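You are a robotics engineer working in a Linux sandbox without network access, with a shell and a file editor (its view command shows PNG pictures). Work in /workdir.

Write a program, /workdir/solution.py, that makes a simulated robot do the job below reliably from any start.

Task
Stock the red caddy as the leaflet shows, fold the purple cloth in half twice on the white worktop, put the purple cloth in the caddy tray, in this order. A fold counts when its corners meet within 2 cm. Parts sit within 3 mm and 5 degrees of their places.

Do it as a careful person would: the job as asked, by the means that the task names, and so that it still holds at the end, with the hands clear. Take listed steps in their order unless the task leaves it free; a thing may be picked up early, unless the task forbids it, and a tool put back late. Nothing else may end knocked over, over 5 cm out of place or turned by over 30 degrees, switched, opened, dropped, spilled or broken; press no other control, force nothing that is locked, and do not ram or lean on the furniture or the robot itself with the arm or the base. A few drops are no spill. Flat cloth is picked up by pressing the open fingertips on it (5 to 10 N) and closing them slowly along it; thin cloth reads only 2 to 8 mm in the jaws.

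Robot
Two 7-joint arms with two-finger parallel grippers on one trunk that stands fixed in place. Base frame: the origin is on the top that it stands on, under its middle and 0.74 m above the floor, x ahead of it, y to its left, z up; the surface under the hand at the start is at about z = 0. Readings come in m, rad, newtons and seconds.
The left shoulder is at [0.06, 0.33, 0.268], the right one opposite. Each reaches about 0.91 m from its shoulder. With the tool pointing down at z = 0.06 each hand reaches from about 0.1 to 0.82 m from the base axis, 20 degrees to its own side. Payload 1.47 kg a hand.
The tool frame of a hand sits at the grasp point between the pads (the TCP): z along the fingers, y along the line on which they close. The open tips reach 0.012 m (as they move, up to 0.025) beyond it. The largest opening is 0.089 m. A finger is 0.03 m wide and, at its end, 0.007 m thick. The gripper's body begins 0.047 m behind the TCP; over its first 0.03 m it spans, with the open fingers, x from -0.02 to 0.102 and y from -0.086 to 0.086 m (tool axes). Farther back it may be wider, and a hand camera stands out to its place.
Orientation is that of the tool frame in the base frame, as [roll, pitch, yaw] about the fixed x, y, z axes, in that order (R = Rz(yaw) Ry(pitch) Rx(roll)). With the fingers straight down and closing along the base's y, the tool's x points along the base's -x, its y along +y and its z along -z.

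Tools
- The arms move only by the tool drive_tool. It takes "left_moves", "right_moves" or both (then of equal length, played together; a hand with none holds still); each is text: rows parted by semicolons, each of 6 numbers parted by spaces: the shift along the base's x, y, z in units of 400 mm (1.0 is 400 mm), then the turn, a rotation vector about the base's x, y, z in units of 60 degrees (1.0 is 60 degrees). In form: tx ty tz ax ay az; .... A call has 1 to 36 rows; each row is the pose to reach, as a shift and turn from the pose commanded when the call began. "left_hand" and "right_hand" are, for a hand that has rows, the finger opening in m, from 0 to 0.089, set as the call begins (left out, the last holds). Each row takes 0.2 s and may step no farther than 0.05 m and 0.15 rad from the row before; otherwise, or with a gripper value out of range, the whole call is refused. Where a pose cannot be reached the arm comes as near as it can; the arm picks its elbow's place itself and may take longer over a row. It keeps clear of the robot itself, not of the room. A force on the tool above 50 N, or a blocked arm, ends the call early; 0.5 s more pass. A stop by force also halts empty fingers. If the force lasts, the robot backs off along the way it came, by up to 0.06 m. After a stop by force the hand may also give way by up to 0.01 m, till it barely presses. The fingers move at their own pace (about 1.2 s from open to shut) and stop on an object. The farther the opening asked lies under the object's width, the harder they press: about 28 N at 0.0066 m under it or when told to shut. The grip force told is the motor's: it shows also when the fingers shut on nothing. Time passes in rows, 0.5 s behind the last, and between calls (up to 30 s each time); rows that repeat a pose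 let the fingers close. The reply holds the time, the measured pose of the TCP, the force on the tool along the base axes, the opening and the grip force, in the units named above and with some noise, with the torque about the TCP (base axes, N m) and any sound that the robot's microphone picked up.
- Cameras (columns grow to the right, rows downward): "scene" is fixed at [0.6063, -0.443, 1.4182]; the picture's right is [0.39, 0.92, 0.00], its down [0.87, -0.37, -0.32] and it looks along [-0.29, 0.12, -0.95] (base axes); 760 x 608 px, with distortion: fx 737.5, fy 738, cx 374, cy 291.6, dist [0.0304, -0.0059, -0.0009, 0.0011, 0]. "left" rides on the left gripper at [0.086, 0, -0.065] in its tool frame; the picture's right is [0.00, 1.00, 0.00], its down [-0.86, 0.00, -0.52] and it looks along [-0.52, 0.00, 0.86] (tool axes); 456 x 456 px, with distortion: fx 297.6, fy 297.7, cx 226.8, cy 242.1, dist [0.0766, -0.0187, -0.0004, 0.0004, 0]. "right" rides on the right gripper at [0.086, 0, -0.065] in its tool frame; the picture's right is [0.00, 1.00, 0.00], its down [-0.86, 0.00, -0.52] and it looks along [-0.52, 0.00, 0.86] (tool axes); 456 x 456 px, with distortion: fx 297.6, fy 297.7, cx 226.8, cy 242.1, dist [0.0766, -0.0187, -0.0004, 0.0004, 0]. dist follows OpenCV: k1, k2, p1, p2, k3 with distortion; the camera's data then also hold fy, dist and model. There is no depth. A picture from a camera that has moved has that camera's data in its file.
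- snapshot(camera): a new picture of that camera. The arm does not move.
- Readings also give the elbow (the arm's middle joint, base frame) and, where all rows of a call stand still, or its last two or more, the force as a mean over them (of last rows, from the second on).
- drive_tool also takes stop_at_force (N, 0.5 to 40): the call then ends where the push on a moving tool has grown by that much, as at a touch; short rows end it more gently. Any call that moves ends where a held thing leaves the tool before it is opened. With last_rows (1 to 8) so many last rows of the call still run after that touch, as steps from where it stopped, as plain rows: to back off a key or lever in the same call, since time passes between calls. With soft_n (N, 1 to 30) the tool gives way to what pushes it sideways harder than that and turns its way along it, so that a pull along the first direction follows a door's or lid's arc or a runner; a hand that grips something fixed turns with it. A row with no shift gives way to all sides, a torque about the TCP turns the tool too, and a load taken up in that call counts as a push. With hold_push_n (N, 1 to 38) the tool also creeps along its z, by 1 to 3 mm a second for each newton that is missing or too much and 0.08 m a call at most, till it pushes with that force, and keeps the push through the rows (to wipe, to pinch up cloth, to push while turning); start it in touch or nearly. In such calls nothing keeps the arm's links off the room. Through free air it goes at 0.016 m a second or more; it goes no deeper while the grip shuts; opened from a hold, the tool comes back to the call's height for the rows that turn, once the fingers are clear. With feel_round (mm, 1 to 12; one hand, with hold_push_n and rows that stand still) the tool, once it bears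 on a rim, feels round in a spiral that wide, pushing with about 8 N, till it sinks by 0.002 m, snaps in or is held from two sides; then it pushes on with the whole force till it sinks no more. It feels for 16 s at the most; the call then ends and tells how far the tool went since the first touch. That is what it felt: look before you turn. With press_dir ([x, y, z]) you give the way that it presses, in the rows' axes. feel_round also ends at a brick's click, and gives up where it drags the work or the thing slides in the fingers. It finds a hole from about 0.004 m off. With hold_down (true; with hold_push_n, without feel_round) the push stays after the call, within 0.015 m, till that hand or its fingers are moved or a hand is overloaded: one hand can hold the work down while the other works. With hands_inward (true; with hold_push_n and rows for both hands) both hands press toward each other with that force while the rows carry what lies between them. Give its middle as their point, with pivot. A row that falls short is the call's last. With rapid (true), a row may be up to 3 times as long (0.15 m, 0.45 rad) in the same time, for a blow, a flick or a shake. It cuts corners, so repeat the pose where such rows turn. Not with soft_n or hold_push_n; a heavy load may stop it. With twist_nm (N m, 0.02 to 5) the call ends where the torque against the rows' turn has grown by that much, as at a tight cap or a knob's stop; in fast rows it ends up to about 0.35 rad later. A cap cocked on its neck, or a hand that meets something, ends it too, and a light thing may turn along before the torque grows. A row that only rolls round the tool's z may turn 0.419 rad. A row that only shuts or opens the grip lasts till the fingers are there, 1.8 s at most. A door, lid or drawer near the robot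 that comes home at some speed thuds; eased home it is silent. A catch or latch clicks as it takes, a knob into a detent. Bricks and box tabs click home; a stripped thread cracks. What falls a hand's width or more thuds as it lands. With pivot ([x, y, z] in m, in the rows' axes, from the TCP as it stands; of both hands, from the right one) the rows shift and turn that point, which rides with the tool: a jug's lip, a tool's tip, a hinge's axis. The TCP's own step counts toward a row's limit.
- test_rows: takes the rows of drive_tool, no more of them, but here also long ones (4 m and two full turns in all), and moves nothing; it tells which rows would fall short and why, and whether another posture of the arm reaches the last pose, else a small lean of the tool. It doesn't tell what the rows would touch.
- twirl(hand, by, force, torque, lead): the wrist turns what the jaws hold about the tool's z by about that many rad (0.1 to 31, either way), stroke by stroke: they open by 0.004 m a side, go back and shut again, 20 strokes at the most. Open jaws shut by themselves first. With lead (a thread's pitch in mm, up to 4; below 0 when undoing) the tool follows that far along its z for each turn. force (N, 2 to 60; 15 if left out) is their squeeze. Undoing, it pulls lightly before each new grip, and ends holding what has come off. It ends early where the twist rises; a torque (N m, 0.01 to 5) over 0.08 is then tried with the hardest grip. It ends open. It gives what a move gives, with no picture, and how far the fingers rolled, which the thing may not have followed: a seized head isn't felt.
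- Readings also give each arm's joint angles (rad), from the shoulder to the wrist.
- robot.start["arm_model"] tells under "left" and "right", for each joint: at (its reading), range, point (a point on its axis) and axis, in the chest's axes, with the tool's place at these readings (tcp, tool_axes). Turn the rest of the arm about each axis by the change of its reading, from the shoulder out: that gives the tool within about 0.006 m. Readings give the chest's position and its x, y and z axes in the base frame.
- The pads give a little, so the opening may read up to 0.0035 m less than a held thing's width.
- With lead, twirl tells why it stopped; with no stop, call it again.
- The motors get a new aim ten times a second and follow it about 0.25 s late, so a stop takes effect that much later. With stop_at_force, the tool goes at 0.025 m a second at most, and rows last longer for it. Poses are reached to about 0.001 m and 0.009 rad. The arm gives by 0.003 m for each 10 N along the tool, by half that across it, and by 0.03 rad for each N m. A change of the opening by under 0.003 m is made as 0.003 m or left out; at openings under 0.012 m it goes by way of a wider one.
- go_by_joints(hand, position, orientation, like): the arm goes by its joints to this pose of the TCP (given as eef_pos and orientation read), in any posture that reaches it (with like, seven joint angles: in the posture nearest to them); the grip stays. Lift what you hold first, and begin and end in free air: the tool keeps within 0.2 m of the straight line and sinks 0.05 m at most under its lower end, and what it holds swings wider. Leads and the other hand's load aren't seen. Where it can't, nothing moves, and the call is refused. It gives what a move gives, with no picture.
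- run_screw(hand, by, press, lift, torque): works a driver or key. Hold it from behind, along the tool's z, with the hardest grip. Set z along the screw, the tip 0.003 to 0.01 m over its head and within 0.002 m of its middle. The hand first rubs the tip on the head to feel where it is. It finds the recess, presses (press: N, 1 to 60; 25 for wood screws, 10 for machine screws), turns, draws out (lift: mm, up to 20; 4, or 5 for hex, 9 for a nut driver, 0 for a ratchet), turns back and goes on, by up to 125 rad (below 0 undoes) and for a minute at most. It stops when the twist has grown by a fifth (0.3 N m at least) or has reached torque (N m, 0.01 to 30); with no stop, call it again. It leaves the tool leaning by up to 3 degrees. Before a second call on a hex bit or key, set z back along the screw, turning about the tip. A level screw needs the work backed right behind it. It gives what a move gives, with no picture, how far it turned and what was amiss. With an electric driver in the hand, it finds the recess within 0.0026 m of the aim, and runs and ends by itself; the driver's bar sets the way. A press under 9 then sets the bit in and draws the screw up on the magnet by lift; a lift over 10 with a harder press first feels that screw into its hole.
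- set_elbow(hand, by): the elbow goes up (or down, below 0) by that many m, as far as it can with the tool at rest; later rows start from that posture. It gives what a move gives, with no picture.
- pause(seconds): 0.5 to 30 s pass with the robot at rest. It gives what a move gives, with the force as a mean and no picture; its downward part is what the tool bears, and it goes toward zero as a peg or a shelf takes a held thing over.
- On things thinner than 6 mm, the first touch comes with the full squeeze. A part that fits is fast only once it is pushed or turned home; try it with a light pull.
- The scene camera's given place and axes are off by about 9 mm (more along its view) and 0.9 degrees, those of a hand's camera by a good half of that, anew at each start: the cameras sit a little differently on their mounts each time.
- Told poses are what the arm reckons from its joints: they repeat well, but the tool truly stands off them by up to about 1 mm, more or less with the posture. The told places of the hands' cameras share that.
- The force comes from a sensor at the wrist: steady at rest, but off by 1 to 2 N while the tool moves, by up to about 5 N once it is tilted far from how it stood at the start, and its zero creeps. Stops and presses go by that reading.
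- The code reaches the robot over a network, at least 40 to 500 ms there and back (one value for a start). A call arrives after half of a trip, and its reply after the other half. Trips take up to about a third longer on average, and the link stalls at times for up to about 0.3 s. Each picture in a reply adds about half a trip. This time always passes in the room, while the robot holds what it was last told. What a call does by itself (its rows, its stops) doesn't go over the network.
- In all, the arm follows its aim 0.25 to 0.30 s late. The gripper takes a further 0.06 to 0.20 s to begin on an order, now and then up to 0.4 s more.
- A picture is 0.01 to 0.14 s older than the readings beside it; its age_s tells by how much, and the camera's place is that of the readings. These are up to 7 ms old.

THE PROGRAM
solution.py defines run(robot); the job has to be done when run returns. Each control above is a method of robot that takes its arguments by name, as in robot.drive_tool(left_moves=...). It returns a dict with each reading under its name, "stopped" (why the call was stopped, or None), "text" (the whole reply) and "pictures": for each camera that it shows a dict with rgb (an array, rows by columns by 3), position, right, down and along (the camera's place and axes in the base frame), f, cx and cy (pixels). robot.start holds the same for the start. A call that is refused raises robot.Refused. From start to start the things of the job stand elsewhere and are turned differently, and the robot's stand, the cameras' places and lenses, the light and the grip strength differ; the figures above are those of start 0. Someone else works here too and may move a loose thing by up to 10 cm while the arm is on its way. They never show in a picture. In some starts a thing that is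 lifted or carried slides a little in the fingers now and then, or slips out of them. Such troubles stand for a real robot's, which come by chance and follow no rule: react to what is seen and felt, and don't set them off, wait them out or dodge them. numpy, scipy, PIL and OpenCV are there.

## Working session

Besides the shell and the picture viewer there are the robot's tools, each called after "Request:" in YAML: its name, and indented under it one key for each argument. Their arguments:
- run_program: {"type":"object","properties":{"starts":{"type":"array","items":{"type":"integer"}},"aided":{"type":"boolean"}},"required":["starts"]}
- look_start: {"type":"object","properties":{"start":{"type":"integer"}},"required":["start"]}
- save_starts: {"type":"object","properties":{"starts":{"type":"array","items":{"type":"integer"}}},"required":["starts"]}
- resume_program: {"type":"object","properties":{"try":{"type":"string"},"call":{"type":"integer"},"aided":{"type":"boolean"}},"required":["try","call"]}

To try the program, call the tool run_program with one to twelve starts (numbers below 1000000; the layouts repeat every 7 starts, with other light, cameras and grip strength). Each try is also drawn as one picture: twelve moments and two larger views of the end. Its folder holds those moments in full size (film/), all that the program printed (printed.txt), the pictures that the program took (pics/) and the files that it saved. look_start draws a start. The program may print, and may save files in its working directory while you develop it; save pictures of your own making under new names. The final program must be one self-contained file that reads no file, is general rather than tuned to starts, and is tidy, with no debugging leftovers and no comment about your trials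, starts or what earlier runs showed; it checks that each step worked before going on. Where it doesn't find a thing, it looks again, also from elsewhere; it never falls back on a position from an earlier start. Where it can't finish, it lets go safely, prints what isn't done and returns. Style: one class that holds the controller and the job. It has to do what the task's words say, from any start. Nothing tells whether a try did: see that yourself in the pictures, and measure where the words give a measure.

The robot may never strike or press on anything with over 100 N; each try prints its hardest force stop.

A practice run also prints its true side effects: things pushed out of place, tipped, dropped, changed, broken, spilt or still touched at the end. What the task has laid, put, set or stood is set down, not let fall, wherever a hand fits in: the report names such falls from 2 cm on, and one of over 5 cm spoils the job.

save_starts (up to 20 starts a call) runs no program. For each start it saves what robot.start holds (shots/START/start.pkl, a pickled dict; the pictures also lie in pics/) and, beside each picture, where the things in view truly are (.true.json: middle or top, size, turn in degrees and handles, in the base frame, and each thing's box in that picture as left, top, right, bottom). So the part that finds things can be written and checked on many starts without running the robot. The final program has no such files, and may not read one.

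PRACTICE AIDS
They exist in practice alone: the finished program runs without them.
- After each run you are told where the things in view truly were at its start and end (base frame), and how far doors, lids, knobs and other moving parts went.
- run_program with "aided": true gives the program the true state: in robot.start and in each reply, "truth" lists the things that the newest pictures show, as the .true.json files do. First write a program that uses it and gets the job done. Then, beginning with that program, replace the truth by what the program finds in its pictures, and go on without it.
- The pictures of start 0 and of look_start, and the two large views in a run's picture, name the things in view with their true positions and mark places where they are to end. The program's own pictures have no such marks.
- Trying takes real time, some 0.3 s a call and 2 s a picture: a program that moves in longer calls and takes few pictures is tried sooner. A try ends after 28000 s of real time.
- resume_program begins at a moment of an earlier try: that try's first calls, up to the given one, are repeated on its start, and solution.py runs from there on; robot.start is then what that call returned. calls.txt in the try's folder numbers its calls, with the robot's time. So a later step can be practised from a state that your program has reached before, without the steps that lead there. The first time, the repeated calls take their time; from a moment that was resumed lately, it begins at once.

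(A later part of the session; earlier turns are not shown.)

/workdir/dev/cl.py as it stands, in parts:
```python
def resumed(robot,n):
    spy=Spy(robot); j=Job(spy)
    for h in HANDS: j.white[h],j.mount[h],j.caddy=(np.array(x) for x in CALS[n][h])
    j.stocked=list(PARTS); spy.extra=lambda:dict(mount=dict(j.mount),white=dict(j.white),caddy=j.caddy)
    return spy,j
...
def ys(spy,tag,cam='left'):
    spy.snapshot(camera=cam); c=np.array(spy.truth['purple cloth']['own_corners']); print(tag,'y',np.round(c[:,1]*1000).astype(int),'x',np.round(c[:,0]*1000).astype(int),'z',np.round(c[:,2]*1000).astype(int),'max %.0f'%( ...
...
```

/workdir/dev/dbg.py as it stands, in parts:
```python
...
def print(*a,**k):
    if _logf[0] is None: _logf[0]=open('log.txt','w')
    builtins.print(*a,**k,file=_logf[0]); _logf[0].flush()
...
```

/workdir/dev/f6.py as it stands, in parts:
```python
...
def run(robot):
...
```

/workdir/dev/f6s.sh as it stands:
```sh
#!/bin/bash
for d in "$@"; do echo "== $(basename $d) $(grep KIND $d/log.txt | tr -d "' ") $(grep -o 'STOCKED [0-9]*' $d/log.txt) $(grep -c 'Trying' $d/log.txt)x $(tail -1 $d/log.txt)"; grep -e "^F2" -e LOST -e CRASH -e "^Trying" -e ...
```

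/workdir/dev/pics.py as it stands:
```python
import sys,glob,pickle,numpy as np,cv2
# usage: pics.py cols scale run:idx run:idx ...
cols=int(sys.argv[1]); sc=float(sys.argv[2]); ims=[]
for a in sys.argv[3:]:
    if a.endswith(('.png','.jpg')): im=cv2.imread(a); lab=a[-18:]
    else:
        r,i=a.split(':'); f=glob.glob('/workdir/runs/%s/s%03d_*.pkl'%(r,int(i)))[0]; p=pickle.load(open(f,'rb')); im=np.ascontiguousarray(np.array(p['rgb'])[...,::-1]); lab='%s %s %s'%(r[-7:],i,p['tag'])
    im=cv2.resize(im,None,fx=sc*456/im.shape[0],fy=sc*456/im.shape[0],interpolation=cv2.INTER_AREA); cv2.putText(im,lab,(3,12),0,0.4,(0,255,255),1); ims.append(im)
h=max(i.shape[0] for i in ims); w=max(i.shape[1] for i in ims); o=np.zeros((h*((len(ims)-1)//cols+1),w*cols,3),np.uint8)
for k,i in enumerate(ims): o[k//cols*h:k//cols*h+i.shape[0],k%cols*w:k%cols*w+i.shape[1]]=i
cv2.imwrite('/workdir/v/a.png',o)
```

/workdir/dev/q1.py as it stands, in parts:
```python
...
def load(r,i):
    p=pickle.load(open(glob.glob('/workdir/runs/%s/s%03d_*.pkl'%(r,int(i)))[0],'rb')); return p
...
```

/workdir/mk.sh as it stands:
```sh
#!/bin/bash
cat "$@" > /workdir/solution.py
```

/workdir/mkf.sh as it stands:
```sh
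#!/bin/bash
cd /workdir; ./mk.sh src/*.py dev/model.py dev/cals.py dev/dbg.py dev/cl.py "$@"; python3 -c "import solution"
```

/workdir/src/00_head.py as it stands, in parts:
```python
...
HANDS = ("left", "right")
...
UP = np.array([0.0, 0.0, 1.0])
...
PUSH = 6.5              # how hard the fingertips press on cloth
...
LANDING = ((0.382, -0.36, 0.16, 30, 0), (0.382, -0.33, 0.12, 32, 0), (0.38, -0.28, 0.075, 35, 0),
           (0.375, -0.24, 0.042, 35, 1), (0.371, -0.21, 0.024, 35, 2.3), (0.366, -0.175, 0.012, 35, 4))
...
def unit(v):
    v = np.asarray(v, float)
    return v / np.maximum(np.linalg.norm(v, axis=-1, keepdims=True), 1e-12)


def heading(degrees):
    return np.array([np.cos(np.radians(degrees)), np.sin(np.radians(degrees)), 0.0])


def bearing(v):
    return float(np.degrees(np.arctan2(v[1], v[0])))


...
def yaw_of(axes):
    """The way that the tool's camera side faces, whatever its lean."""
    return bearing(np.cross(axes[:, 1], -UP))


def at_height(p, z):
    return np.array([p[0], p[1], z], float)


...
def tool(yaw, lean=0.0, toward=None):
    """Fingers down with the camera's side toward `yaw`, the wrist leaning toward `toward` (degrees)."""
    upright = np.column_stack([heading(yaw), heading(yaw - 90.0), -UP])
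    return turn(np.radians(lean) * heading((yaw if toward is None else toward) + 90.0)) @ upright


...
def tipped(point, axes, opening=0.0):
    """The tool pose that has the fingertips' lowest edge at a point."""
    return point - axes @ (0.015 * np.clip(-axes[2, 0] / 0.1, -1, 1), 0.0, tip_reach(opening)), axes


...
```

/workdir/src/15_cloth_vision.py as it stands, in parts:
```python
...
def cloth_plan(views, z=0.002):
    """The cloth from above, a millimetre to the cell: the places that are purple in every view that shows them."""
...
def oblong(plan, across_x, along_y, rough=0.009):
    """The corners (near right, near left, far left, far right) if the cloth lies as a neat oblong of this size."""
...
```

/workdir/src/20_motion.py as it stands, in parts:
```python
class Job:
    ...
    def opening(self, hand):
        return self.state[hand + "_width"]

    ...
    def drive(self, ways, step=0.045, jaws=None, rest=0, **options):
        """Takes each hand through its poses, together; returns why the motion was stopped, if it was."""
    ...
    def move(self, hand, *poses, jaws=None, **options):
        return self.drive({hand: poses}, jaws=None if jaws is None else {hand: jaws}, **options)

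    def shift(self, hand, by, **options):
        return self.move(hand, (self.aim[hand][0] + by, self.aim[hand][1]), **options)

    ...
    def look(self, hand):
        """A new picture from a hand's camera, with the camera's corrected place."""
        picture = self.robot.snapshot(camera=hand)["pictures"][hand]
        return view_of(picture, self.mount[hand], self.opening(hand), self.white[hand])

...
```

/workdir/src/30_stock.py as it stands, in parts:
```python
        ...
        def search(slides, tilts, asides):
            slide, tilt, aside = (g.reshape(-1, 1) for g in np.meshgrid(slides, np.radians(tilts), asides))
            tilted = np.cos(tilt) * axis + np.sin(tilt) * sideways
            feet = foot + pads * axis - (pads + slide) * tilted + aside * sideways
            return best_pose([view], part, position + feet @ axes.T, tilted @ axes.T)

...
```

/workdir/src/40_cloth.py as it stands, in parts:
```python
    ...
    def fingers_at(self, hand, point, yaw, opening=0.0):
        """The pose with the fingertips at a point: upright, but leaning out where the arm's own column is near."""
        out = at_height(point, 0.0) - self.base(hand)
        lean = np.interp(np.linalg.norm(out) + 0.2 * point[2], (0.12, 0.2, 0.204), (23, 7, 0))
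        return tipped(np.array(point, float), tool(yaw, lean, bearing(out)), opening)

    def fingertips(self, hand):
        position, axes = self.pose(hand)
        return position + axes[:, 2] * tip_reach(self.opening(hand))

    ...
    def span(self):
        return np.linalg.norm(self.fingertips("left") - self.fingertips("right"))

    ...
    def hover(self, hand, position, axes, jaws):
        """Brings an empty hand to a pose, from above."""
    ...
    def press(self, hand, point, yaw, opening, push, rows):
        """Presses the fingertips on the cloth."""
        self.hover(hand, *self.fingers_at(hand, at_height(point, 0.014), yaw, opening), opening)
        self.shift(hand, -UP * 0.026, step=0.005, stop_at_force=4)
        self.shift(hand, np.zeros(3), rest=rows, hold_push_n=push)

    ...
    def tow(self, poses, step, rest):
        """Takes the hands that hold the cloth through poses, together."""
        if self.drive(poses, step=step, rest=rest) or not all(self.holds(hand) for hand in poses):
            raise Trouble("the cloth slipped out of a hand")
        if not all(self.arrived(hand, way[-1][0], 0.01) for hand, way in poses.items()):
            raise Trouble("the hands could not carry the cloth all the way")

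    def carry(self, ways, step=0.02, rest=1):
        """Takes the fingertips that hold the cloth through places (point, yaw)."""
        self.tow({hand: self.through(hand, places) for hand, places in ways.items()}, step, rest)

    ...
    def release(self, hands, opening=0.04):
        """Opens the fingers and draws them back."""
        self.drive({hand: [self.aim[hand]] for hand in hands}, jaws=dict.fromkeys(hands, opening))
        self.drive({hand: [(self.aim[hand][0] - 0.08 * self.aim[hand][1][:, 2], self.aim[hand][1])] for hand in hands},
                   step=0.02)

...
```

```bash
cd /workdir; X="pressed" dev/f6s.sh runs/090_*; grep -c SHORT runs/090_*/log.txt
```

```text
== 090_start146 KIND{w:0.089,dy:-0.001,rw:0.06} STOCKED 564 2x real 1265
Trying again: the cleaner can does not go into its socket
Trying again: the dye can does not go into its socket
  strip y [-392.  -81.  -80. -389.] x [394 401 403 395] seen [-391.4  -79.4 -387.   -73.5]
  shut w 5.2 4.1 y [-357 -127 -125 -354] x [403 414 416 404] z [1 4 6 3] max 232
  hang w 5.2 4.1 y [-245 -236 -232 -243] x [393 398 406 404] z [32 51 53 49] max 28
  end y [-306 -282 -277 -291] x [386 392 396 394] z [6 1 2 4] max 31
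== 090_start147 KIND{w:0.089,dy:-0.0025,rw:0.06} STOCKED 243 0x real 675
  strip y [-393.  -78.  -73. -388.] x [393 392 394 395] seen [-391.9  -74.7 -385.9  -77.1]
  shut w 4.8 3.7 y [-364 -124 -119 -354] x [400 407 409 403] z [1 5 6 2] max 245
  hang w 4.8 3.7 y [-247 -238 -234 -244] x [398 396 404 408] z [32 50 51 56] max 26
  end y [-307 -282 -279 -287] x [390 389 395 396] z [2 1 1 5] max 28
== 090_start148 KIND{w:0.089,dy:-0.004,rw:0.06} STOCKED 548 6x real 998
Trying again: stopped in row 7 (right hand): the held thing left the tool; the commanded pose is now the measured one
Trying again: stopped in row 19 (right hand): the held thing left the tool; the commanded pose is now the measured one
Trying again: stopped in row 6 (right hand): the held thing left the tool; the commanded pose is now the measured one
Trying again: stopped in row 27 (right hand): the arm was blocked (forearm on something outside); the commanded pose is now the me
Trying again: stopped in row 5 (right hand): the held thing left the tool; the commanded pose is now the measured one
Trying again: the right hand could not get to its place
  strip y [-394.  -79.  -74. -388.] x [392 391 394 394] seen [-391.7  -73.6 -386.2  -76.5]
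  shut w 4.7 4.4 y [-357 -127 -124 -350] x [404 409 412 406] z [1 5 7 2] max 233
  hang w 4.7 4.0 y [-243 -234 -232 -244] x [405 400 407 405] z [46 51 52 53] max 13
  end y [-289 -284 -277 -285] x [398 391 397 398] z [ 8  1  1 10] max 14
== 090_start149 KIND{w:0.089,dy:-0.0055,rw:0.06} STOCKED 291 1x real 760
Trying again: stopped in row 19 (right hand): the held thing left the tool; the commanded pose is now the measured one
  strip y [-393.  -83.  -76. -387.] x [391 400 401 392] seen [-393.8  -78.7 -385.   -72.4]
  shut w 4.4 3.6 y [-359 -123 -116 -346] x [403 410 410 406] z [ 1  6 10  2] max 243
  hang w 4.4 3.6 y [-247 -235 -232 -251] x [409 392 396 413] z [46 37 37 65] max 38
  end y [-290 -301 -293 -271] x [398 372 382 401] z [6 1 1 2] max 42
== 090_start150 KIND{w:0.089,dy:-0.007,rw:0.06} STOCKED 392 1x real 774
Trying again: stopped in row 1 (right hand): the held thing left the tool; the commanded pose is now the measured one
  strip y [-393.  -82.  -78. -388.] x [394 397 399 396] seen [-390.8  -77.3 -387.5  -73. ]
  shut w 4.4 3.6 y [-358 -125 -121 -344] x [404 409 410 408] z [2 6 8 2] max 237
  hang w 4.0 3.6 y [-245 -233 -231 -258] x [410 392 396 415] z [48 40 39 68] max 44
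  end y [-289 -292 -271 -270] x [400 372 378 403] z [ 8  3 10  3] max 38
== 090_start151 KIND{w:0.085,dy:-0.003,rw:0.06} STOCKED 260 0x real 804
  strip y [-393.  -83.  -80. -389.] x [394 399 398 396] seen [-389.9  -78.1 -387.3  -72.1]
  shut w 4.9 3.8 y [-360 -127 -123 -353] x [403 411 411 405] z [ 1  7 12  2] max 237
  hang w 4.9 3.8 y [-242 -232 -228 -239] x [394 401 406 402] z [33 53 51 52] max 26
  end y [-302 -281 -277 -285] x [392 393 397 398] z [6 1 1 8] max 26
== 090_start152 KIND{w:0.085,dy:-0.0045,rw:0.06} STOCKED 242 0x real 725
  strip y [-396.  -84.  -78. -391.] x [392 396 400 394] seen [-391.8  -76.6 -386.5  -74.6]
  shut w 5.2 3.7 y [-365 -127 -122 -355] x [402 409 414 405] z [1 5 7 2] max 243
  hang w 4.8 3.7 y [-254 -242 -234 -251] x [393 392 405 404] z [33 51 50 51] max 29
  end y [-305 -282 -279 -289] x [388 390 395 395] z [3 2 1 6] max 27
== 090_start153 KIND{w:0.085,dy:-0.0015,rw:0.06} STOCKED 250 0x real 779
  strip y [-395.  -80.  -74. -391.] x [392 390 393 395] seen [-392.8  -73.8 -387.2  -77.4]
  shut w 4.7 3.5 y [-364 -125 -119 -356] x [399 406 409 403] z [2 6 7 2] max 245
  hang w 4.7 3.5 y [-253 -241 -235 -246] x [398 395 406 410] z [32 51 51 56] max 28
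  end y [-308 -282 -278 -288] x [390 391 397 399] z [4 1 1 8] max 31
== 090_start154 KIND{w:0.089,dy:-0.003,rw:0.068} STOCKED 360 1x real 901
Trying again: stopped in row 5 (right hand): the held thing left the tool; the commanded pose is now the measured one
  strip y [-394.  -82.  -75. -389.] x [394 396 398 396] seen [-391.5  -76.2 -388.   -74.6]
  shut w 5.2 4.1 y [-354 -127 -121 -345] x [408 409 412 411] z [2 6 8 3] max 233
  hang w 4.8 4.1 y [-240 -229 -226 -246] x [407 400 406 411] z [45 50 49 57] max 22
  end y [-289 -287 -280 -279] x [401 388 395 403] z [7 1 1 8] max 18
== 090_start155 KIND{w:0.089,dy:-0.003,rw:0.052} STOCKED 273 0x real 756
  strip y [-396.  -81.  -75. -390.] x [391 391 392 392] seen [-393.3  -75.3 -388.1  -77.3]
  shut w 6.5 3.4 y [-368 -129 -125 -357] x [398 411 413 400] z [1 5 7 4] max 244
  hang w 6.5 3.4 y [-240 -227 -224 -257] x [397 391 397 398] z [32 51 51 52] max 33
  end y [-306 -283 -279 -287] x [393 393 397 398] z [2 1 1 6] max 27
== 090_start156 KIND{w:0.089,dy:-0.003,rw:0.0415} STOCKED 293 0x real 413
LOST
== 090_start157 KIND{w:0.089,dy:-0.003,rw:0.076,rdy:-0.002} STOCKED 476 2x real 881
Trying again: stopped in row 36 (right hand): the held thing left the tool; the commanded pose is now the measured one
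Trying again: the crayon was not between the fingers
  strip y [-392.  -82.  -78. -389.] x [394 400 404 395] seen [-390.7  -79.1 -387.3  -73.8]
  shut w 6.0 6.5 y [-356 -128 -125 -351] x [406 413 416 407] z [1 5 7 2] max 231
  hang w 5.3 6.5 y [-237 -228 -227 -237] x [411 401 410 412] z [47 51 53 59] max 16
  end y [-286 -284 -279 -279] x [403 393 395 403] z [4 1 1 9] max 14
runs/090_start146/log.txt:0
runs/090_start147/log.txt:0
runs/090_start148/log.txt:2
runs/090_start149/log.txt:0
runs/090_start150/log.txt:0
runs/090_start151/log.txt:1
runs/090_start152/log.txt:0
runs/090_start153/log.txt:0
runs/090_start154/log.txt:0
runs/090_start155/log.txt:0
runs/090_start156/log.txt:0
runs/090_start157/log.txt:1
```

```bash
cd /workdir; grep -v "^\[.*measure_held\|lower_into" runs/090_start147/log.txt | cut -c1-330; tail -42 runs/090_start147/calls.txt | tr '\n' ';'; cat dev/cals.py | cut -c1-150 | head -5; nproc; grep -A8 "blocked" runs/090_start148/log.txt | cut -c1-250 | head -24; tail -8 runs/090_start156/log.txt | cut -c1-200
```

```text
KIND {'w': 0.089, 'dy': -0.0025, 'rw': 0.06}
STOCKED 243.3 real 205 {'left': [[193.0, 176.0, 154.0], [-0.00195, -0.00422, -0.00708, -0.00277, 0.00402, -0.00319], [0.10854, 0.09467, -0.06864]], 'right': [[187.0, 175.0, 157.0], [0.00165, 0.00044, 0.00115, 0.00132, 0.00793, 0.00185], [0.10854, 0.09467, -0.06864]]}
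[252 s29] view [[198,-319,1],[143,-220,1],[334,-242,1],[223,-389,2]] sides [114 205 225 180] stray 24 gaps [ 74 113 192]
     tip left [ 0.335 -0.241] @-57 [33 21] corner 2 at 1 mm
     pinch left [ 344 -237    0] yaw -10 w 1.6
[279 s31] view [[194,-316,1],[143,-234,1],[334,-122,50],[335,-393,2]] sides [108 243 318 233] stray 27 gaps [ 97 161 275]
     tip right [ 0.335 -0.391] @-63 [34 29] corner 3 at 2 mm
     pinch right [ 327 -375    1] yaw -63 w 2.8
[306 s32] stretch  -> 0.2710
[320 s34] lay_out  -> True
[320 s34] next_step view found -> laid
[328 s35] view [[188,-395,1],[180,-86,1],[405,-74,-72],[416,-377,-87]] sides [312 237 308 229] stray 6 gaps [237 245 394]
     pinch right [ 347 -372    1] yaw -88 w 2.8
     pinch left [336 -90   1] yaw 92 w 2.8
[409 s35] next_step view laid -> strip
[417 s36] view [[393,-393,1],[392,-78,4],[394,-73,6],[395,-388,2]] sides [309 160 317 155] stray 5 gaps [  5   6 320]
F2 strip y [-393.  -78.  -73. -388.] x [393 392 394 395] seen [-391.9  -74.7 -385.9  -77.1]
F2 pressed left [ 385.7 -236.1    3.2] w 88.8 right [ 254.8 -231.7    3.3] w 60.5
F2 shut w 4.8 3.7 y [-364 -124 -119 -354] x [400 407 409 403] z [1 5 6 2] max 245
F2 hang w 4.8 3.7 y [-247 -238 -234 -244] x [398 396 404 408] z [32 50 51 56] max 26
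[481 s39] view [[390,-307,2],[389,-282,1],[395,-279,1],[396,-287,5]] sides [157 152 174 164] stray 9 gaps [ 7  9 28]
F2 end y [-307 -282 -279 -287] x [390 389 395 396] z [2 1 1 5] max 28
real 675
210 408.8 s drive_tool;211 409.8 s drive_tool;212 413.7 s go_by_joints;213 415.0 s drive_tool;214 416.9 s go_by_joints;215 417.0 s snapshot;216 417.9 s drive_tool;217 420.3 s go_by_joints;218 421.1 s drive_tool;219 424.1 s go_by_joints;220 427.5 s drive_tool;221 429.1 s drive_tool;222 430.6 s drive_tool;223 431.4 s drive_tool;224 435.2 s go_by_joints;225 437.4 s drive_tool;226 439.0 s drive_tool;227 440.4 s drive_tool;228 442.2 s drive_tool;229 443.8 s drive_tool;230 445.1 s drive_tool;231 446.3 s drive_tool;232 447.3 s drive_tool;233 449.1 s drive_tool;234 450.3 s drive_tool;235 452.1 s drive_tool;236 453.9 s drive_tool;237 455.1 s drive_tool;238 458.5 s drive_tool;239 458.6 s snapshot;240 461.7 s drive_tool;241 461.9 s snapshot;242 464.7 s drive_tool;243 470.4 s drive_tool;244 471.6 s drive_tool;245 473.1 s drive_tool;246 474.1 s drive_tool;247 476.1 s go_by_joints;248 477.4 s drive_tool;249 481.2 s go_by_joints;250 481.3 s snapshot;251 481.5 s snapshot;CALS={26: {'left': [[192.0, 183.0, 167.0], [-0.00109, -0.001, -0.00296, -0.00464, 0.00785, 0.00036], [0.10752, 0.0952, 0.27396]], 'right': [[203.0, 19

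CALS[47]={'left': [[204.0, 192.0, 178.0], [0.00046, -0.00024, 0.00357, -0.00042, 0.00959, 0.00418], [0.10628, 0.09578, -0.09476]], 'right': [[240.0, 2

CALS[48]={'left': [[213.5, 201.0, 178.0], [-0.00347, 0.00044, -0.00102, 0.00511, 0.00759, 0.00853], [0.10782, 0.09366, -0.0344]], 'right': [[193.0, 18
2
  [287.2]  drive_tool right [-0.0035 -0.53    0.1814] w 0.076 F [0.2, -0.1, -0.4] q [-0.66 -1.3  -0.86  2.72 -0.76  1.74  0.43]  stopped in row 27 (right hand): the arm was blocked (forearm on something outside); the commanded pose is now the measure
Trying again: stopped in row 27 (right hand): the arm was blocked (forearm on something outside); the commanded pose is now the measured one
[344 s68] measure_held developer can view -> True
[352 s68] lower_into_socket developer can -> True
[384 s71] measure_held lamp view -> True
[391 s71] lower_into_socket lamp -> True
  [411.9]  drive_tool right [ 0.2604 -0.3991  0.1622] w 0.0 F [0.3, -0.2, -0.1] q [-0.53 -0.97  0.21  2.95  0.18  1.16 -0.13]  stopped in row 5 (right hand): the held thing left the tool; the commanded pose is now the measured one
Trying again: stopped in row 5 (right hand): the held thing left the tool; the commanded pose is now the measured one
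[474 s88] measure_held crayon view -> True
[480 s88] set_in_tray crayon -> None
     tip right [ 0.332 -0.392] @-65 [31 27] corner 3 at 1 mm
     pinch right [ 325 -375    1] yaw -62 w 2.4
[367 s32] stretch  -> 0.2710
[383 s34] lay_out  -> True
[383 s34] next_step view found -> laid
[392 s35] view [[190,-396,1],[228,-104,1],[410,-77,-72],[424,-379,-87]] sides [315 214 306 223] stray 17 gaps [198 251 394]
LOST
real 413
```

```bash
cd /workdir; python3 - <<'E'
import glob,pickle,subprocess
a=[]
for n in (147,148,151,149):
    fs=sorted(glob.glob('runs/090_start%d/s*.pkl'%n))
    for f in fs[-6:]:
        t=pickle.load(open(f,'rb'))['tag']
        if t in('shut','hang') and 'left' in f: a.append('090_start%d:%d'%(n,int(f.split('/')[-1][1:4])))
print(a); subprocess.run(['python3','dev/pics.py','4','1.0']+a)
E
```

```text
['090_start147:37', '090_start147:38', '090_start148:104', '090_start148:105', '090_start151:37', '090_start151:38', '090_start149:49', '090_start149:50']
```

View /workdir/v/a.png

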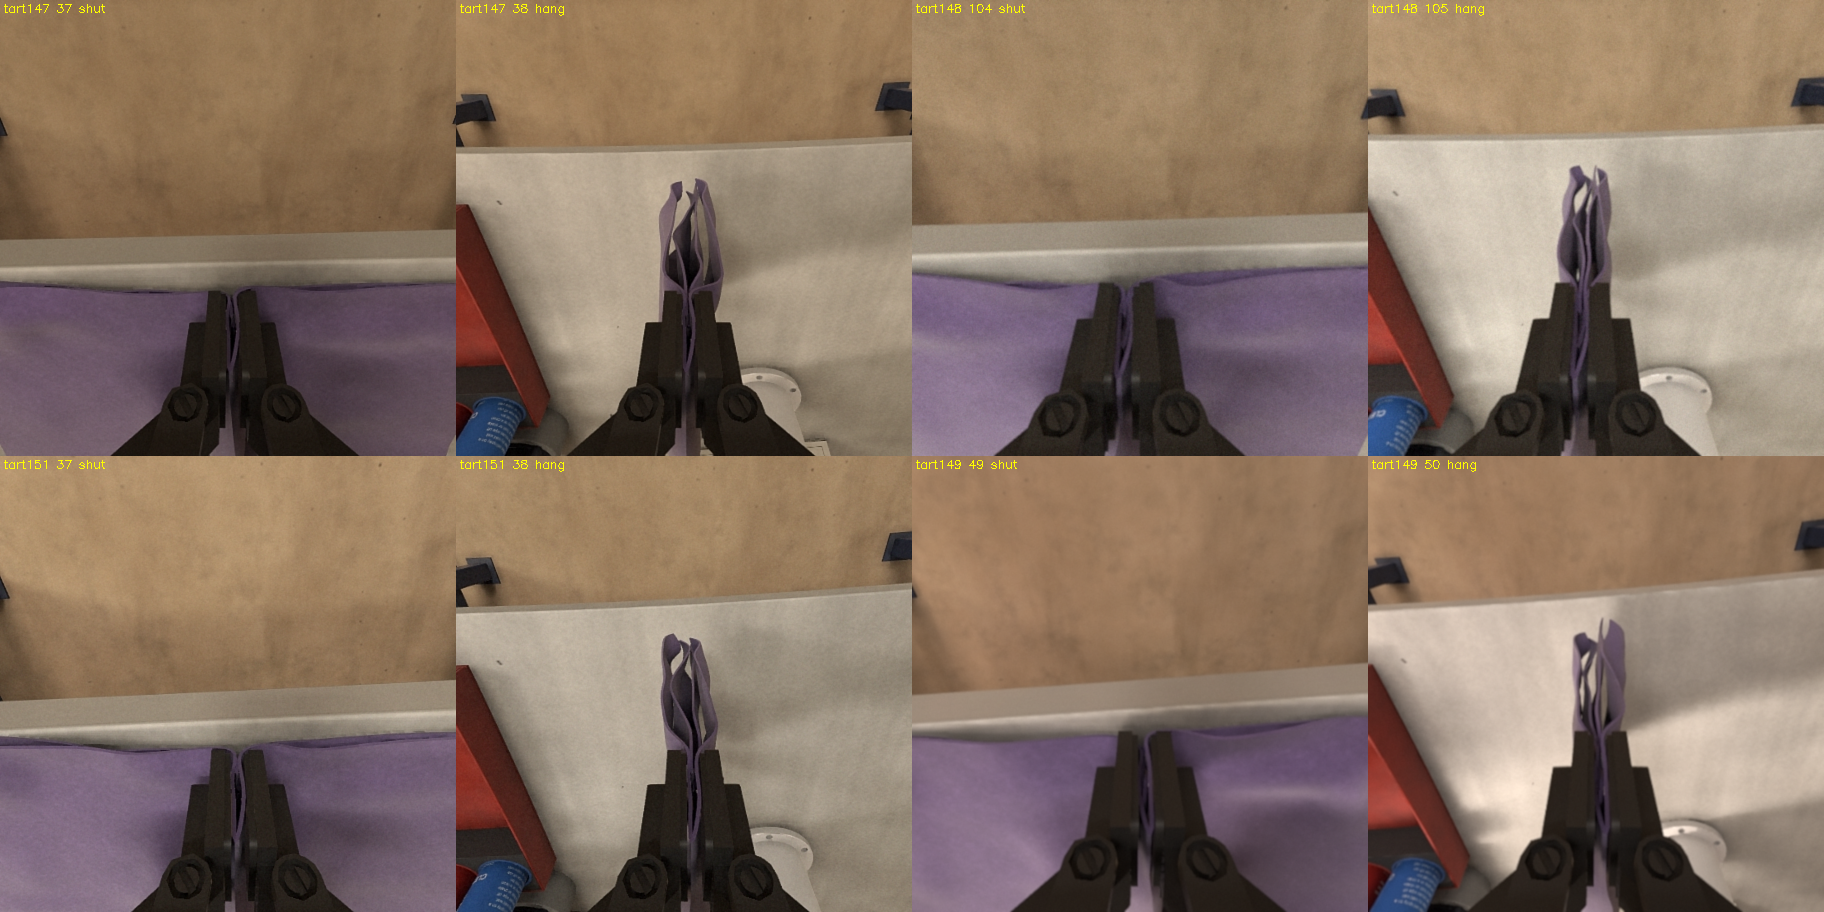

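```bash
cd /workdir; python3 - <<'E'
import re,glob
out=''
for d in sorted(glob.glob('runs/090_start*')):
    m=re.search(r"STOCKED \S+ real \d+ (\{.*\})",open(d+'/log.txt').read())
    out+='\nCALS[%d]=%s\n'%(int(d[-3:]),m.group(1))
open('dev/cals.py','a').write(out)
E
cat > dev/f7.py <<'E'
import os,re
def schedule(w):
    out=[w,w-0.0035]
    while out[-1]>0.0195: out.append(out[-1]-min(0.005+0.001*len(out),0.008))
    return [x for x in out if x>0.015]+[0.012]
def close(j,ws,push=PUSH):
    k=max(map(len,ws.values())); ws={h:[w[0]]*(k-len(w))+list(w) for h,w in ws.items()}
    for i in range(k): j.drive({h:[j.aim[h]] for h in ws},jaws={h:ws[h][i] for h in ws},rest=0 if ws[list(ws)[0]][i] else 5,hold_push_n=push)
def land(j,sh,landing=LANDING):
    j.carry({h:[(at_height(j.fingertips(h),0.169),yaw_of(j.aim[h][1]))] for h in HANDS},0.018,rest=2); sh('hang'); span=j.span()
    poses={h:[] for h in HANDS}
    for x,y,z,lean,ahead in landing:
        point=np.array([x,y,z]); poses['left'].append(tipped(point,tool(0,lean,90))); poses['right'].append(j.fingers_at('right',point-span*heading(ahead),180))
    j.tow({h:w[:1] for h,w in poses.items()},0.02,4)
    j.tow({h:w[1:] for h,w in poses.items()},0.012,2)
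    j.release(HANDS,0.022)
def run(robot):
    n=int(re.search(r'start(\d+)',os.getcwd()).group(1)); spy,j=resumed(robot,n)
    def sh(tag,cam='left'): spy.tag=tag; ys(spy,'s%d %s w %.1f %.1f'%(spy.n,tag,j.opening('left')*1000,j.opening('right')*1000),cam); print('      t %.0f'%(time.time()-spy.t0))
    try:
        c=oblong(cloth_plan([j.look('right')]),(0.145,0.168),(0.3,0.325)); print('seen',np.round(c[:,:2]*1000,1).tolist())
        experiment(j,spy,sh,c)
    except Exception:
        import traceback; print('CRASH',traceback.format_exc())
    print('real %.0f'%(time.time()-spy.t0))
E
cat > dev/x.py <<'E'
def experiment(j,spy,sh,c):
    along=unit(c[2]-c[3]); left=c[2:].mean(0)-0.001*along; right=c[:2].mean(0); way=unit(left-right)
    j.press('right',right+0.013*way,bearing(-way),0.046,PUSH,3)
    j.hover('left',*j.fingers_at('left',at_height(left-0.008*way,0.05),bearing(way),0.046),0.046)
    close(j,{'right':schedule(0.046)[1:]+[0.0]}); sh('right shut')
    for z in (0.02,0.04,0.06,0.08):
        j.carry({'right':[(at_height(j.fingertips('right'),z),180)]},0.01,rest=2); sh('right %g'%z)
E
./mkf.sh dev/x.py dev/f7.py
```

```text
(no output)
```

Request:
resume_program:
  try: "090_start147"
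  call: 214
  aided: true

```text
start 147: the program ran to its end; ended at 453 s after 24 calls; force stops 0; side effects: wiping cloth is still touched; picture: runs/091_start147/film.png
truly, at the start (base frame, m): cleaner can middle [0.195, -0.527, 0.067], turned 83.0 degrees; dye can middle [0.066, -0.681, 0.067], turned 103.0 degrees; developer can middle [0.158, -0.412, 0.067], turned 142.0 degrees; pocket lamp middle [0.325, -0.622, 0.052], turned 75.0 degrees; marking crayon middle [0.267, -0.491, 0.043], turned 96.0 degrees; purple cloth middle [0.227, -0.266, 0.019], its own corners [[0.198, -0.319, 0.001], [0.143, -0.22, 0.001], [0.334, -0.242, 0.001], [0.223, -0.389, 0.002]], 28% lying open; white worktop top [0.044, -0.24, 0.0], turned 90.0 degrees; caddy tray top [0.254, 0.095, 0.004], turned 90.0 degrees; red caddy middle [0.217, 0.095, 0.021], turned 90.0 degrees; clipboard middle [-0.148, -0.73, 0.009], turned 94.0 degrees
truly, at the end (base frame, m): cleaner can middle [0.107, -0.003, 0.071], turned 157.0 degrees; dye can middle [0.109, 0.059, 0.071], turned -84.0 degrees; developer can middle [0.109, 0.157, 0.071], turned -106.0 degrees; pocket lamp middle [0.108, 0.108, 0.056], turned -154.0 degrees; marking crayon middle [0.108, 0.204, 0.047], turned 55.0 degrees; purple cloth middle [0.293, -0.234, 0.023], its own corners [[0.333, -0.374, 0.001], [0.354, -0.108, 0.005], [0.355, -0.103, 0.007], [0.336, -0.369, 0.002]], 38% lying open; white worktop top [0.044, -0.24, 0.0], turned 90.0 degrees; caddy tray top [0.254, 0.095, 0.004], turned 90.0 degrees; red caddy middle [0.217, 0.095, 0.021], turned 90.0 degrees; leaflet middle [-0.178, -0.259, 0.133], turned 98.0 degrees
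```

```bash
cd /workdir; d=$(ls -d runs/091*); cat $d/log.txt; b=$(basename $d); python3 dev/pics.py 5 0.8 $b:1 $b:2 $b:3 $b:4 $b:5
```

```text
seen [[242.8, -386.1], [239.3, -77.0], [399.4, -74.6], [397.7, -392.0]]
s1 right shut w 45.5 4.8 y [-389  -80  -75 -384] x [373 377 378 376] z [1 5 7 2] max 314
      t 98
s2 right 0.02 w 45.5 4.4 y [-389  -81  -76 -384] x [372 377 378 374] z [2 5 6 2] max 313
      t 109
s3 right 0.04 w 45.5 4.4 y [-387  -84  -79 -382] x [361 372 373 364] z [1 5 7 2] max 308
      t 117
s4 right 0.06 w 45.5 4.4 y [-382  -94  -89 -377] x [347 364 365 350] z [1 5 7 2] max 294
      t 123
s5 right 0.08 w 45.5 4.4 y [-374 -108 -103 -369] x [333 354 355 336] z [1 5 7 2] max 272
      t 131
real 131
```

View /workdir/v/a.png

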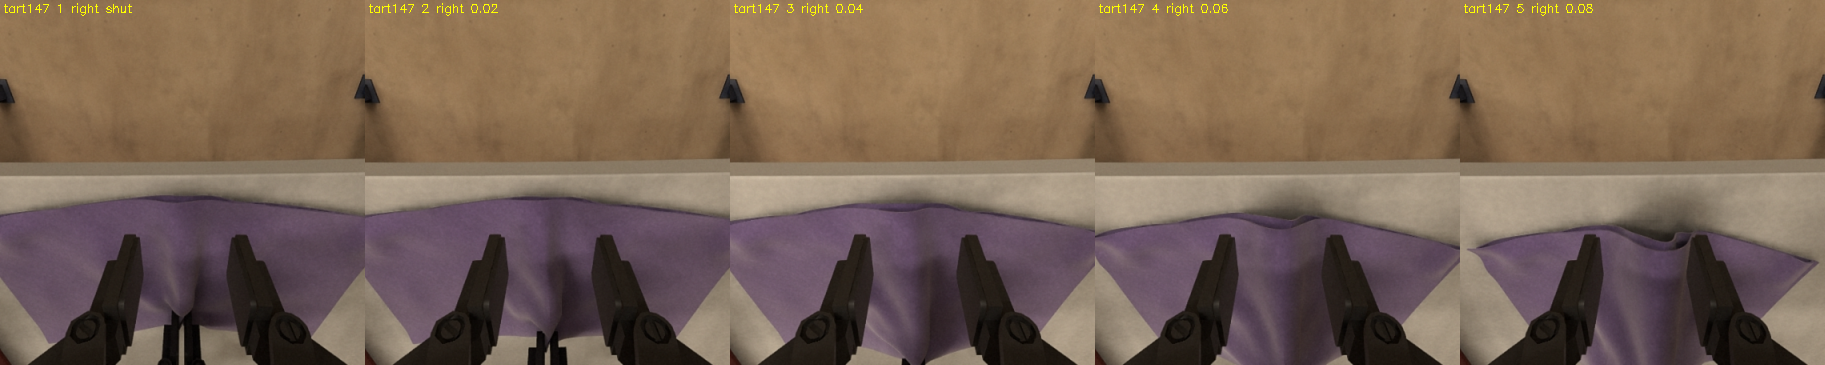

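```bash
cd /workdir; X="Trying" dev/f6s.sh runs/089_* | cut -c1-120; for d in runs/08[4-8]_*; do python3 - "$d" <<'E'
import sys,re
L=open(sys.argv[1]+'/log.txt').read().split('\n')
for i,l in enumerate(L):
    if 'next_step view strip -> square' in l:
        b=[x for x in L[:i] if ' view [[' in x][-1]; a=[x for x in L[i:] if ' view [[' in x]; p=[x for x in L[:i] if 'pinch left' in x][-1]
        print(sys.argv[1][-12:],re.search(r'\[\[.*\]\]',b).group(0),p.strip()[6:45],re.search(r'\[\[.*\]\]',a[0]).group(0) if a else '',a[0].split('gaps')[1] if a else '')
E
done
```

```text
== 089_start134 KIND{w:0.045,dy:0.001} STOCKED 237 1x real 392
LOST
== 089_start135 KIND{w:0.049,dy:0.0025} STOCKED 280 1x real 654
  strip y [-394.  -84.  -81. -390.] x [394 399 401 395] seen [-390.1  -79.5 -386.7  -75.4]
  pressed left [ 386.5 -233.2    4.2] w 49.7 right [ 257.6 -230.7    3.1] w 48.8
  shut w 10.1 7.6 y [-380 -105 -104 -375] x [387 401 403 389] z [1 6 9 2] max 277
  hang w 9.5 7.6 y [-235 -211 -222 -235] x [341 332 392 381] z [ 1  4 36 21] max 69
  end y [-320 -310 -288 -317] x [323 310 386 372] z [1 4 1 1] max 79
== 089_start136 KIND{w:0.052,dy:0.0,lat:0.05} STOCKED 247 0x real 723
  strip y [-390.  -78.  -77. -386.] x [395 395 397 395] seen [-388.1  -76.  -386.6  -73.8]
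  pressed left [ 386.4 -233.     4.5] w 52.4 right [ 255.3 -230.     2.8] w 52.4
  shut w 9.9 6.8 y [-372 -100  -99 -368] x [393 397 398 394] z [ 1  5 11  3] max 273
  hang w 9.2 6.8 y [-248 -217 -219 -243] x [317 326 371 393] z [ 1  6 27 37] max 84
  end y [-314 -301 -298 -305] x [321 329 365 377] z [11  1 14  3] max 57
== 089_start137 KIND{w:0.06,dy:-0.003,lat:0.05} STOCKED 268 1x real 709
  strip y [-393.  -80.  -76. -387.] x [392 396 398 395] seen [-390.6  -74.2 -386.3  -72.7]
  pressed left [ 384.4 -236.2    4.7] w 60.0 right [ 253.5 -229.8    3. ] w 60.3
  shut w 3.9 5.1 y [-376 -110 -107 -367] x [386 401 403 391] z [1 6 8 2] max 270
  hang w 3.9 5.1 y [-244 -236 -229 -242] x [382 389 397 394] z [20 38 39 38] max 28
  end y [-318 -296 -290 -302] x [380 385 390 387] z [4 1 1 7] max 30
== 089_start138 KIND{w:0.07,dy:-0.002} STOCKED 253 1x real 691
  strip y [-392.  -81.  -75. -388.] x [394 396 400 395] seen [-391.   -76.7 -387.4  -73.9]
  pressed left [ 386.7 -236.7    4.2] w 69.5 right [ 254.5 -230.4    2.7] w 70.4
  shut w 9.5 3.6 y [-366 -114 -109 -360] x [397 404 408 400] z [1 6 7 2] max 257
  hang w 9.5 3.6 y [-249 -248 -231 -240] x [337 319 392 402] z [ 1  5 33 45] max 92
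  end y [-353 -329 -301 -295] x [300 274 379 382] z [4 1 3 4] max 113
== 089_start139 KIND{w:0.076,dy:-0.002,rw:0.06} STOCKED 412 2x real 795
  strip y [-393.  -81.  -75. -388.] x [394 397 398 396] seen [-391.3  -76.2 -387.4  -74.7]
  pressed left [ 386.6 -236.4    3.9] w 76.0 right [ 255.2 -231.     3.1] w 60.4
  shut w 10.0 4.1 y [-365 -115 -109 -357] x [399 404 405 401] z [1 6 7 2] max 256
  hang w 10.0 4.1 y [-259 -244 -231 -237] x [336 325 391 404] z [ 1  7 34 49] max 90
  end y [-343 -318 -304 -294] x [302 288 377 385] z [1 2 2 1] max 100
== 089_start140 KIND{w:0.076,dy:0.0,lat:-0.05} STOCKED 455 4x real 808
  strip y [-398.  -89.  -84. -391.] x [391 402 403 394] seen [-395.6  -80.7 -388.2  -73.4]
  pressed left [ 389.  -238.7    3.7] w 75.9 right [ 257.3 -230.7    2.8] w 76.2
  shut w 5.2 5.9 y [-373 -126 -123 -359] x [387 405 407 394] z [1 6 8 2] max 251
  hang w 4.8 5.9 y [-245 -235 -234 -241] x [397 395 398 406] z [33 49 51 53] max 22
  end y [-302 -288 -279 -286] x [392 382 386 398] z [2 1 1 6] max 24
== 089_start141 KIND{w:0.085,dy:0.0} STOCKED 246 1x real 645
  strip y [-393.  -84.  -81. -390.] x [394 399 401 395] seen [-390.7  -79.8 -387.5  -74.3]
  pressed left [ 387.9 -234.8    3. ] w 85.1 right [ 254.7 -230.7    2.3] w 86.1
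  shut w 5.0 9.9 y [-361 -123 -121 -353] x [392 404 406 396] z [ 1  6 10  2] max 241
  hang w 5.0 9.2 y [-243 -237 -225 -241] x [380 400 403 390] z [32 49 48 49] max 33
  end y [-309 -289 -283 -292] x [374 382 387 384] z [5 1 1 7] max 29
== 089_start142 KIND{w:0.085,dy:-0.003,rw:0.06} STOCKED 242 0x real 690
  strip y [-393.  -81.  -78. -391.] x [393 397 399 394] seen [-390.5  -79.2 -386.6  -73.6]
  pressed left [ 386.3 -238.     3.6] w 84.4 right [ 255.5 -230.6    3.2] w 60.0
  shut w 4.9 4.2 y [-358 -125 -122 -355] x [403 409 412 404] z [2 5 7 3] max 236
  hang w 4.9 4.2 y [-251 -240 -240 -254] x [406 401 404 408] z [46 49 50 50] max 16
  end y [-290 -289 -284 -289] x [398 389 394 397] z [7 1 1 8] max 11
== 089_start143 KIND{w:0.0415,dy:0.0,lat:0.08} STOCKED 348 3x real 642
LOST
== 089_start144 KIND{w:0.045,dy:0.001,inset:0.005} STOCKED 662 5x real 1009
  strip y [-395.  -85.  -79. -389.] x [392 402 404 395] seen [-392.   -79.3 -387.7  -74. ]
  pressed left [ 395.7 -235.6    3.9] w 44.8 right [ 256.5 -230.8    2.6] w 45.1
  shut w 6.4 4.5 y [-389 -104  -98 -382] x [385 406 408 389] z [1 6 8 2] max 292
  hang w 3.6 4.5 y [-240 -231 -230 -234] x [383 405 408 400] z [ 1 28 28 24] max 38
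  end y [-339 -306 -301 -313] x [364 381 388 382] z [1 1 2 3] max 45
== 089_start145 KIND{w:0.045,dy:0.001,inset:0.022} STOCKED 269 3x real 670
  strip y [-394.  -83.  -79. -388.] x [393 399 401 396] seen [-392.   -78.  -386.5  -73.3]
  strip y [-394.  -82.  -79. -389.] x [393 400 401 396] seen [-392.2  -77.7 -386.6  -73.6]
LOST
088_start128 [[394,-394,2],[396,-81,4],[399,-79,6],[395,-390,2]] left [ 389 -234    2] yaw -0 w 3.2 righ [[324,-305,1],[310,-291,1],[370,-304,13],[383,-314,1]]  [20 20 77]
088_start129 [[394,-393,2],[398,-83,5],[401,-79,6],[395,-390,3]] left [ 386 -234    3] yaw -0 w 2.9 righ [[316,-355,9],[315,-297,1],[380,-312,4],[379,-318,7]]  [ 7 59 77]
088_start131 [[395,-393,2],[397,-82,6],[398,-76,8],[396,-389,3]] left [ 388 -234    2] yaw 0 w 2.8 right [[345,-316,1],[302,-262,2],[379,-263,3],[381,-317,1]]  [36 54 96]
088_start132 [[392,-394,1],[399,-84,6],[400,-78,7],[396,-388,2]] left [ 388 -235    2] yaw -1 w 2.7 righ [[337,-325,1],[300,-281,1],[379,-279,13],[384,-313,1]]  [36 49 90]
088_start133 [[392,-395,1],[399,-84,5],[400,-80,7],[392,-391,3]] left [ 386 -235    3] yaw -1 w 2.7 righ [[308,-354,1],[308,-333,1],[379,-314,2],[383,-318,1]]  [ 6 21 83]
```

```bash
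cd /workdir; cat > dev/x.py <<'E'
def experiment(j,spy,sh,c):
    along=unit(c[2]-c[3]); left=c[2:].mean(0)-0.001*along; right=c[:2].mean(0); way=unit(left-right)
    j.press('right',right+0.013*way,bearing(-way),0.046,PUSH,3)
    j.press('left',left-0.013*way,bearing(way),0.089,PUSH,3)
    close(j,{'right':[0.042,0.036,0.028,0.02],'left':[0.085,0.078,0.069,0.06]}); sh('arch')
    close(j,{'right':[0.012,0.0]})
    j.shift('left',UP*0.008,step=0.004,rest=1); sh('lifted')
    tip=j.fingertips('left')
    for w in (0.04,0.02,0.0):
        j.move('left',j.fingers_at('left',tip,bearing(way),w),jaws=w,rest=0 if w else 3)
        sh('w%g'%w)
    j.carry({h:[(at_height(j.fingertips(h),0.169+0.012*(h=='left')),yaw_of(j.aim[h][1]))] for h in HANDS},0.018,rest=2); sh('hang')
E
./mkf.sh dev/x.py dev/f7.py
```

```text
(no output)
```

Request:
resume_program:
  try: "090_start147"
  call: 214
  aided: true

```text
start 147: the program ran to its end; ended at 459 s after 28 calls; force stops 0; side effects: wiping cloth is still touched; picture: runs/092_start147/film.png
truly, at the start (base frame, m): cleaner can middle [0.195, -0.527, 0.067], turned 83.0 degrees; dye can middle [0.066, -0.681, 0.067], turned 103.0 degrees; developer can middle [0.158, -0.412, 0.067], turned 142.0 degrees; pocket lamp middle [0.325, -0.622, 0.052], turned 75.0 degrees; marking crayon middle [0.267, -0.491, 0.043], turned 96.0 degrees; purple cloth middle [0.227, -0.266, 0.019], its own corners [[0.198, -0.319, 0.001], [0.143, -0.22, 0.001], [0.334, -0.242, 0.001], [0.223, -0.389, 0.002]], 28% lying open; white worktop top [0.044, -0.24, 0.0], turned 90.0 degrees; caddy tray top [0.254, 0.095, 0.004], turned 90.0 degrees; red caddy middle [0.217, 0.095, 0.021], turned 90.0 degrees; clipboard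 middle [-0.148, -0.73, 0.009], turned 94.0 degrees
truly, at the end (base frame, m): cleaner can middle [0.107, -0.003, 0.071], turned 157.0 degrees; dye can middle [0.109, 0.059, 0.071], turned -84.0 degrees; developer can middle [0.109, 0.157, 0.071], turned -106.0 degrees; pocket lamp middle [0.108, 0.108, 0.056], turned -154.0 degrees; marking crayon middle [0.108, 0.204, 0.047], turned 55.0 degrees; purple cloth middle [0.33, -0.229, 0.12], its own corners [[0.404, -0.24, 0.045], [0.392, -0.231, 0.06], [0.418, -0.238, 0.069], [0.412, -0.238, 0.066]], 7% lying open; white worktop top [0.044, -0.24, 0.0], turned 90.0 degrees; caddy tray top [0.254, 0.095, 0.004], turned 90.0 degrees; red caddy middle [0.217, 0.095, 0.021], turned 90.0 degrees; leaflet middle [-0.178, -0.259, 0.133], turned 98.0 degrees
```

```bash
cd /workdir; d=$(ls -d runs/092*); grep -v "   t " $d/log.txt; b=$(basename $d); python3 dev/pics.py 6 0.7 $b:1 $b:2 $b:3 $b:4 $b:5 $b:6
```

```text
seen [[242.8, -386.1], [239.2, -77.0], [398.8, -74.6], [398.8, -392.1]]
s1 arch w 59.1 17.7 y [-380  -95  -90 -375] x [396 398 400 398] z [1 4 6 2] max 290
s2 lifted w 58.4 3.7 y [-377  -94  -89 -372] x [388 396 398 390] z [1 5 6 2] max 288
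s3 w0.04 w 38.4 3.7 y [-368 -102  -97 -363] x [395 402 404 396] z [1 4 6 2] max 271
s4 w0.02 w 18.4 3.7 y [-357 -114 -110 -352] x [403 409 411 404] z [1 4 6 2] max 247
s5 w0 w 4.4 3.7 y [-356 -124 -119 -348] x [404 414 417 406] z [1 4 6 2] max 237
s6 hang w 4.4 3.7 y [-245 -235 -241 -243] x [404 392 417 412] z [45 60 69 66] max 28
real 232
```

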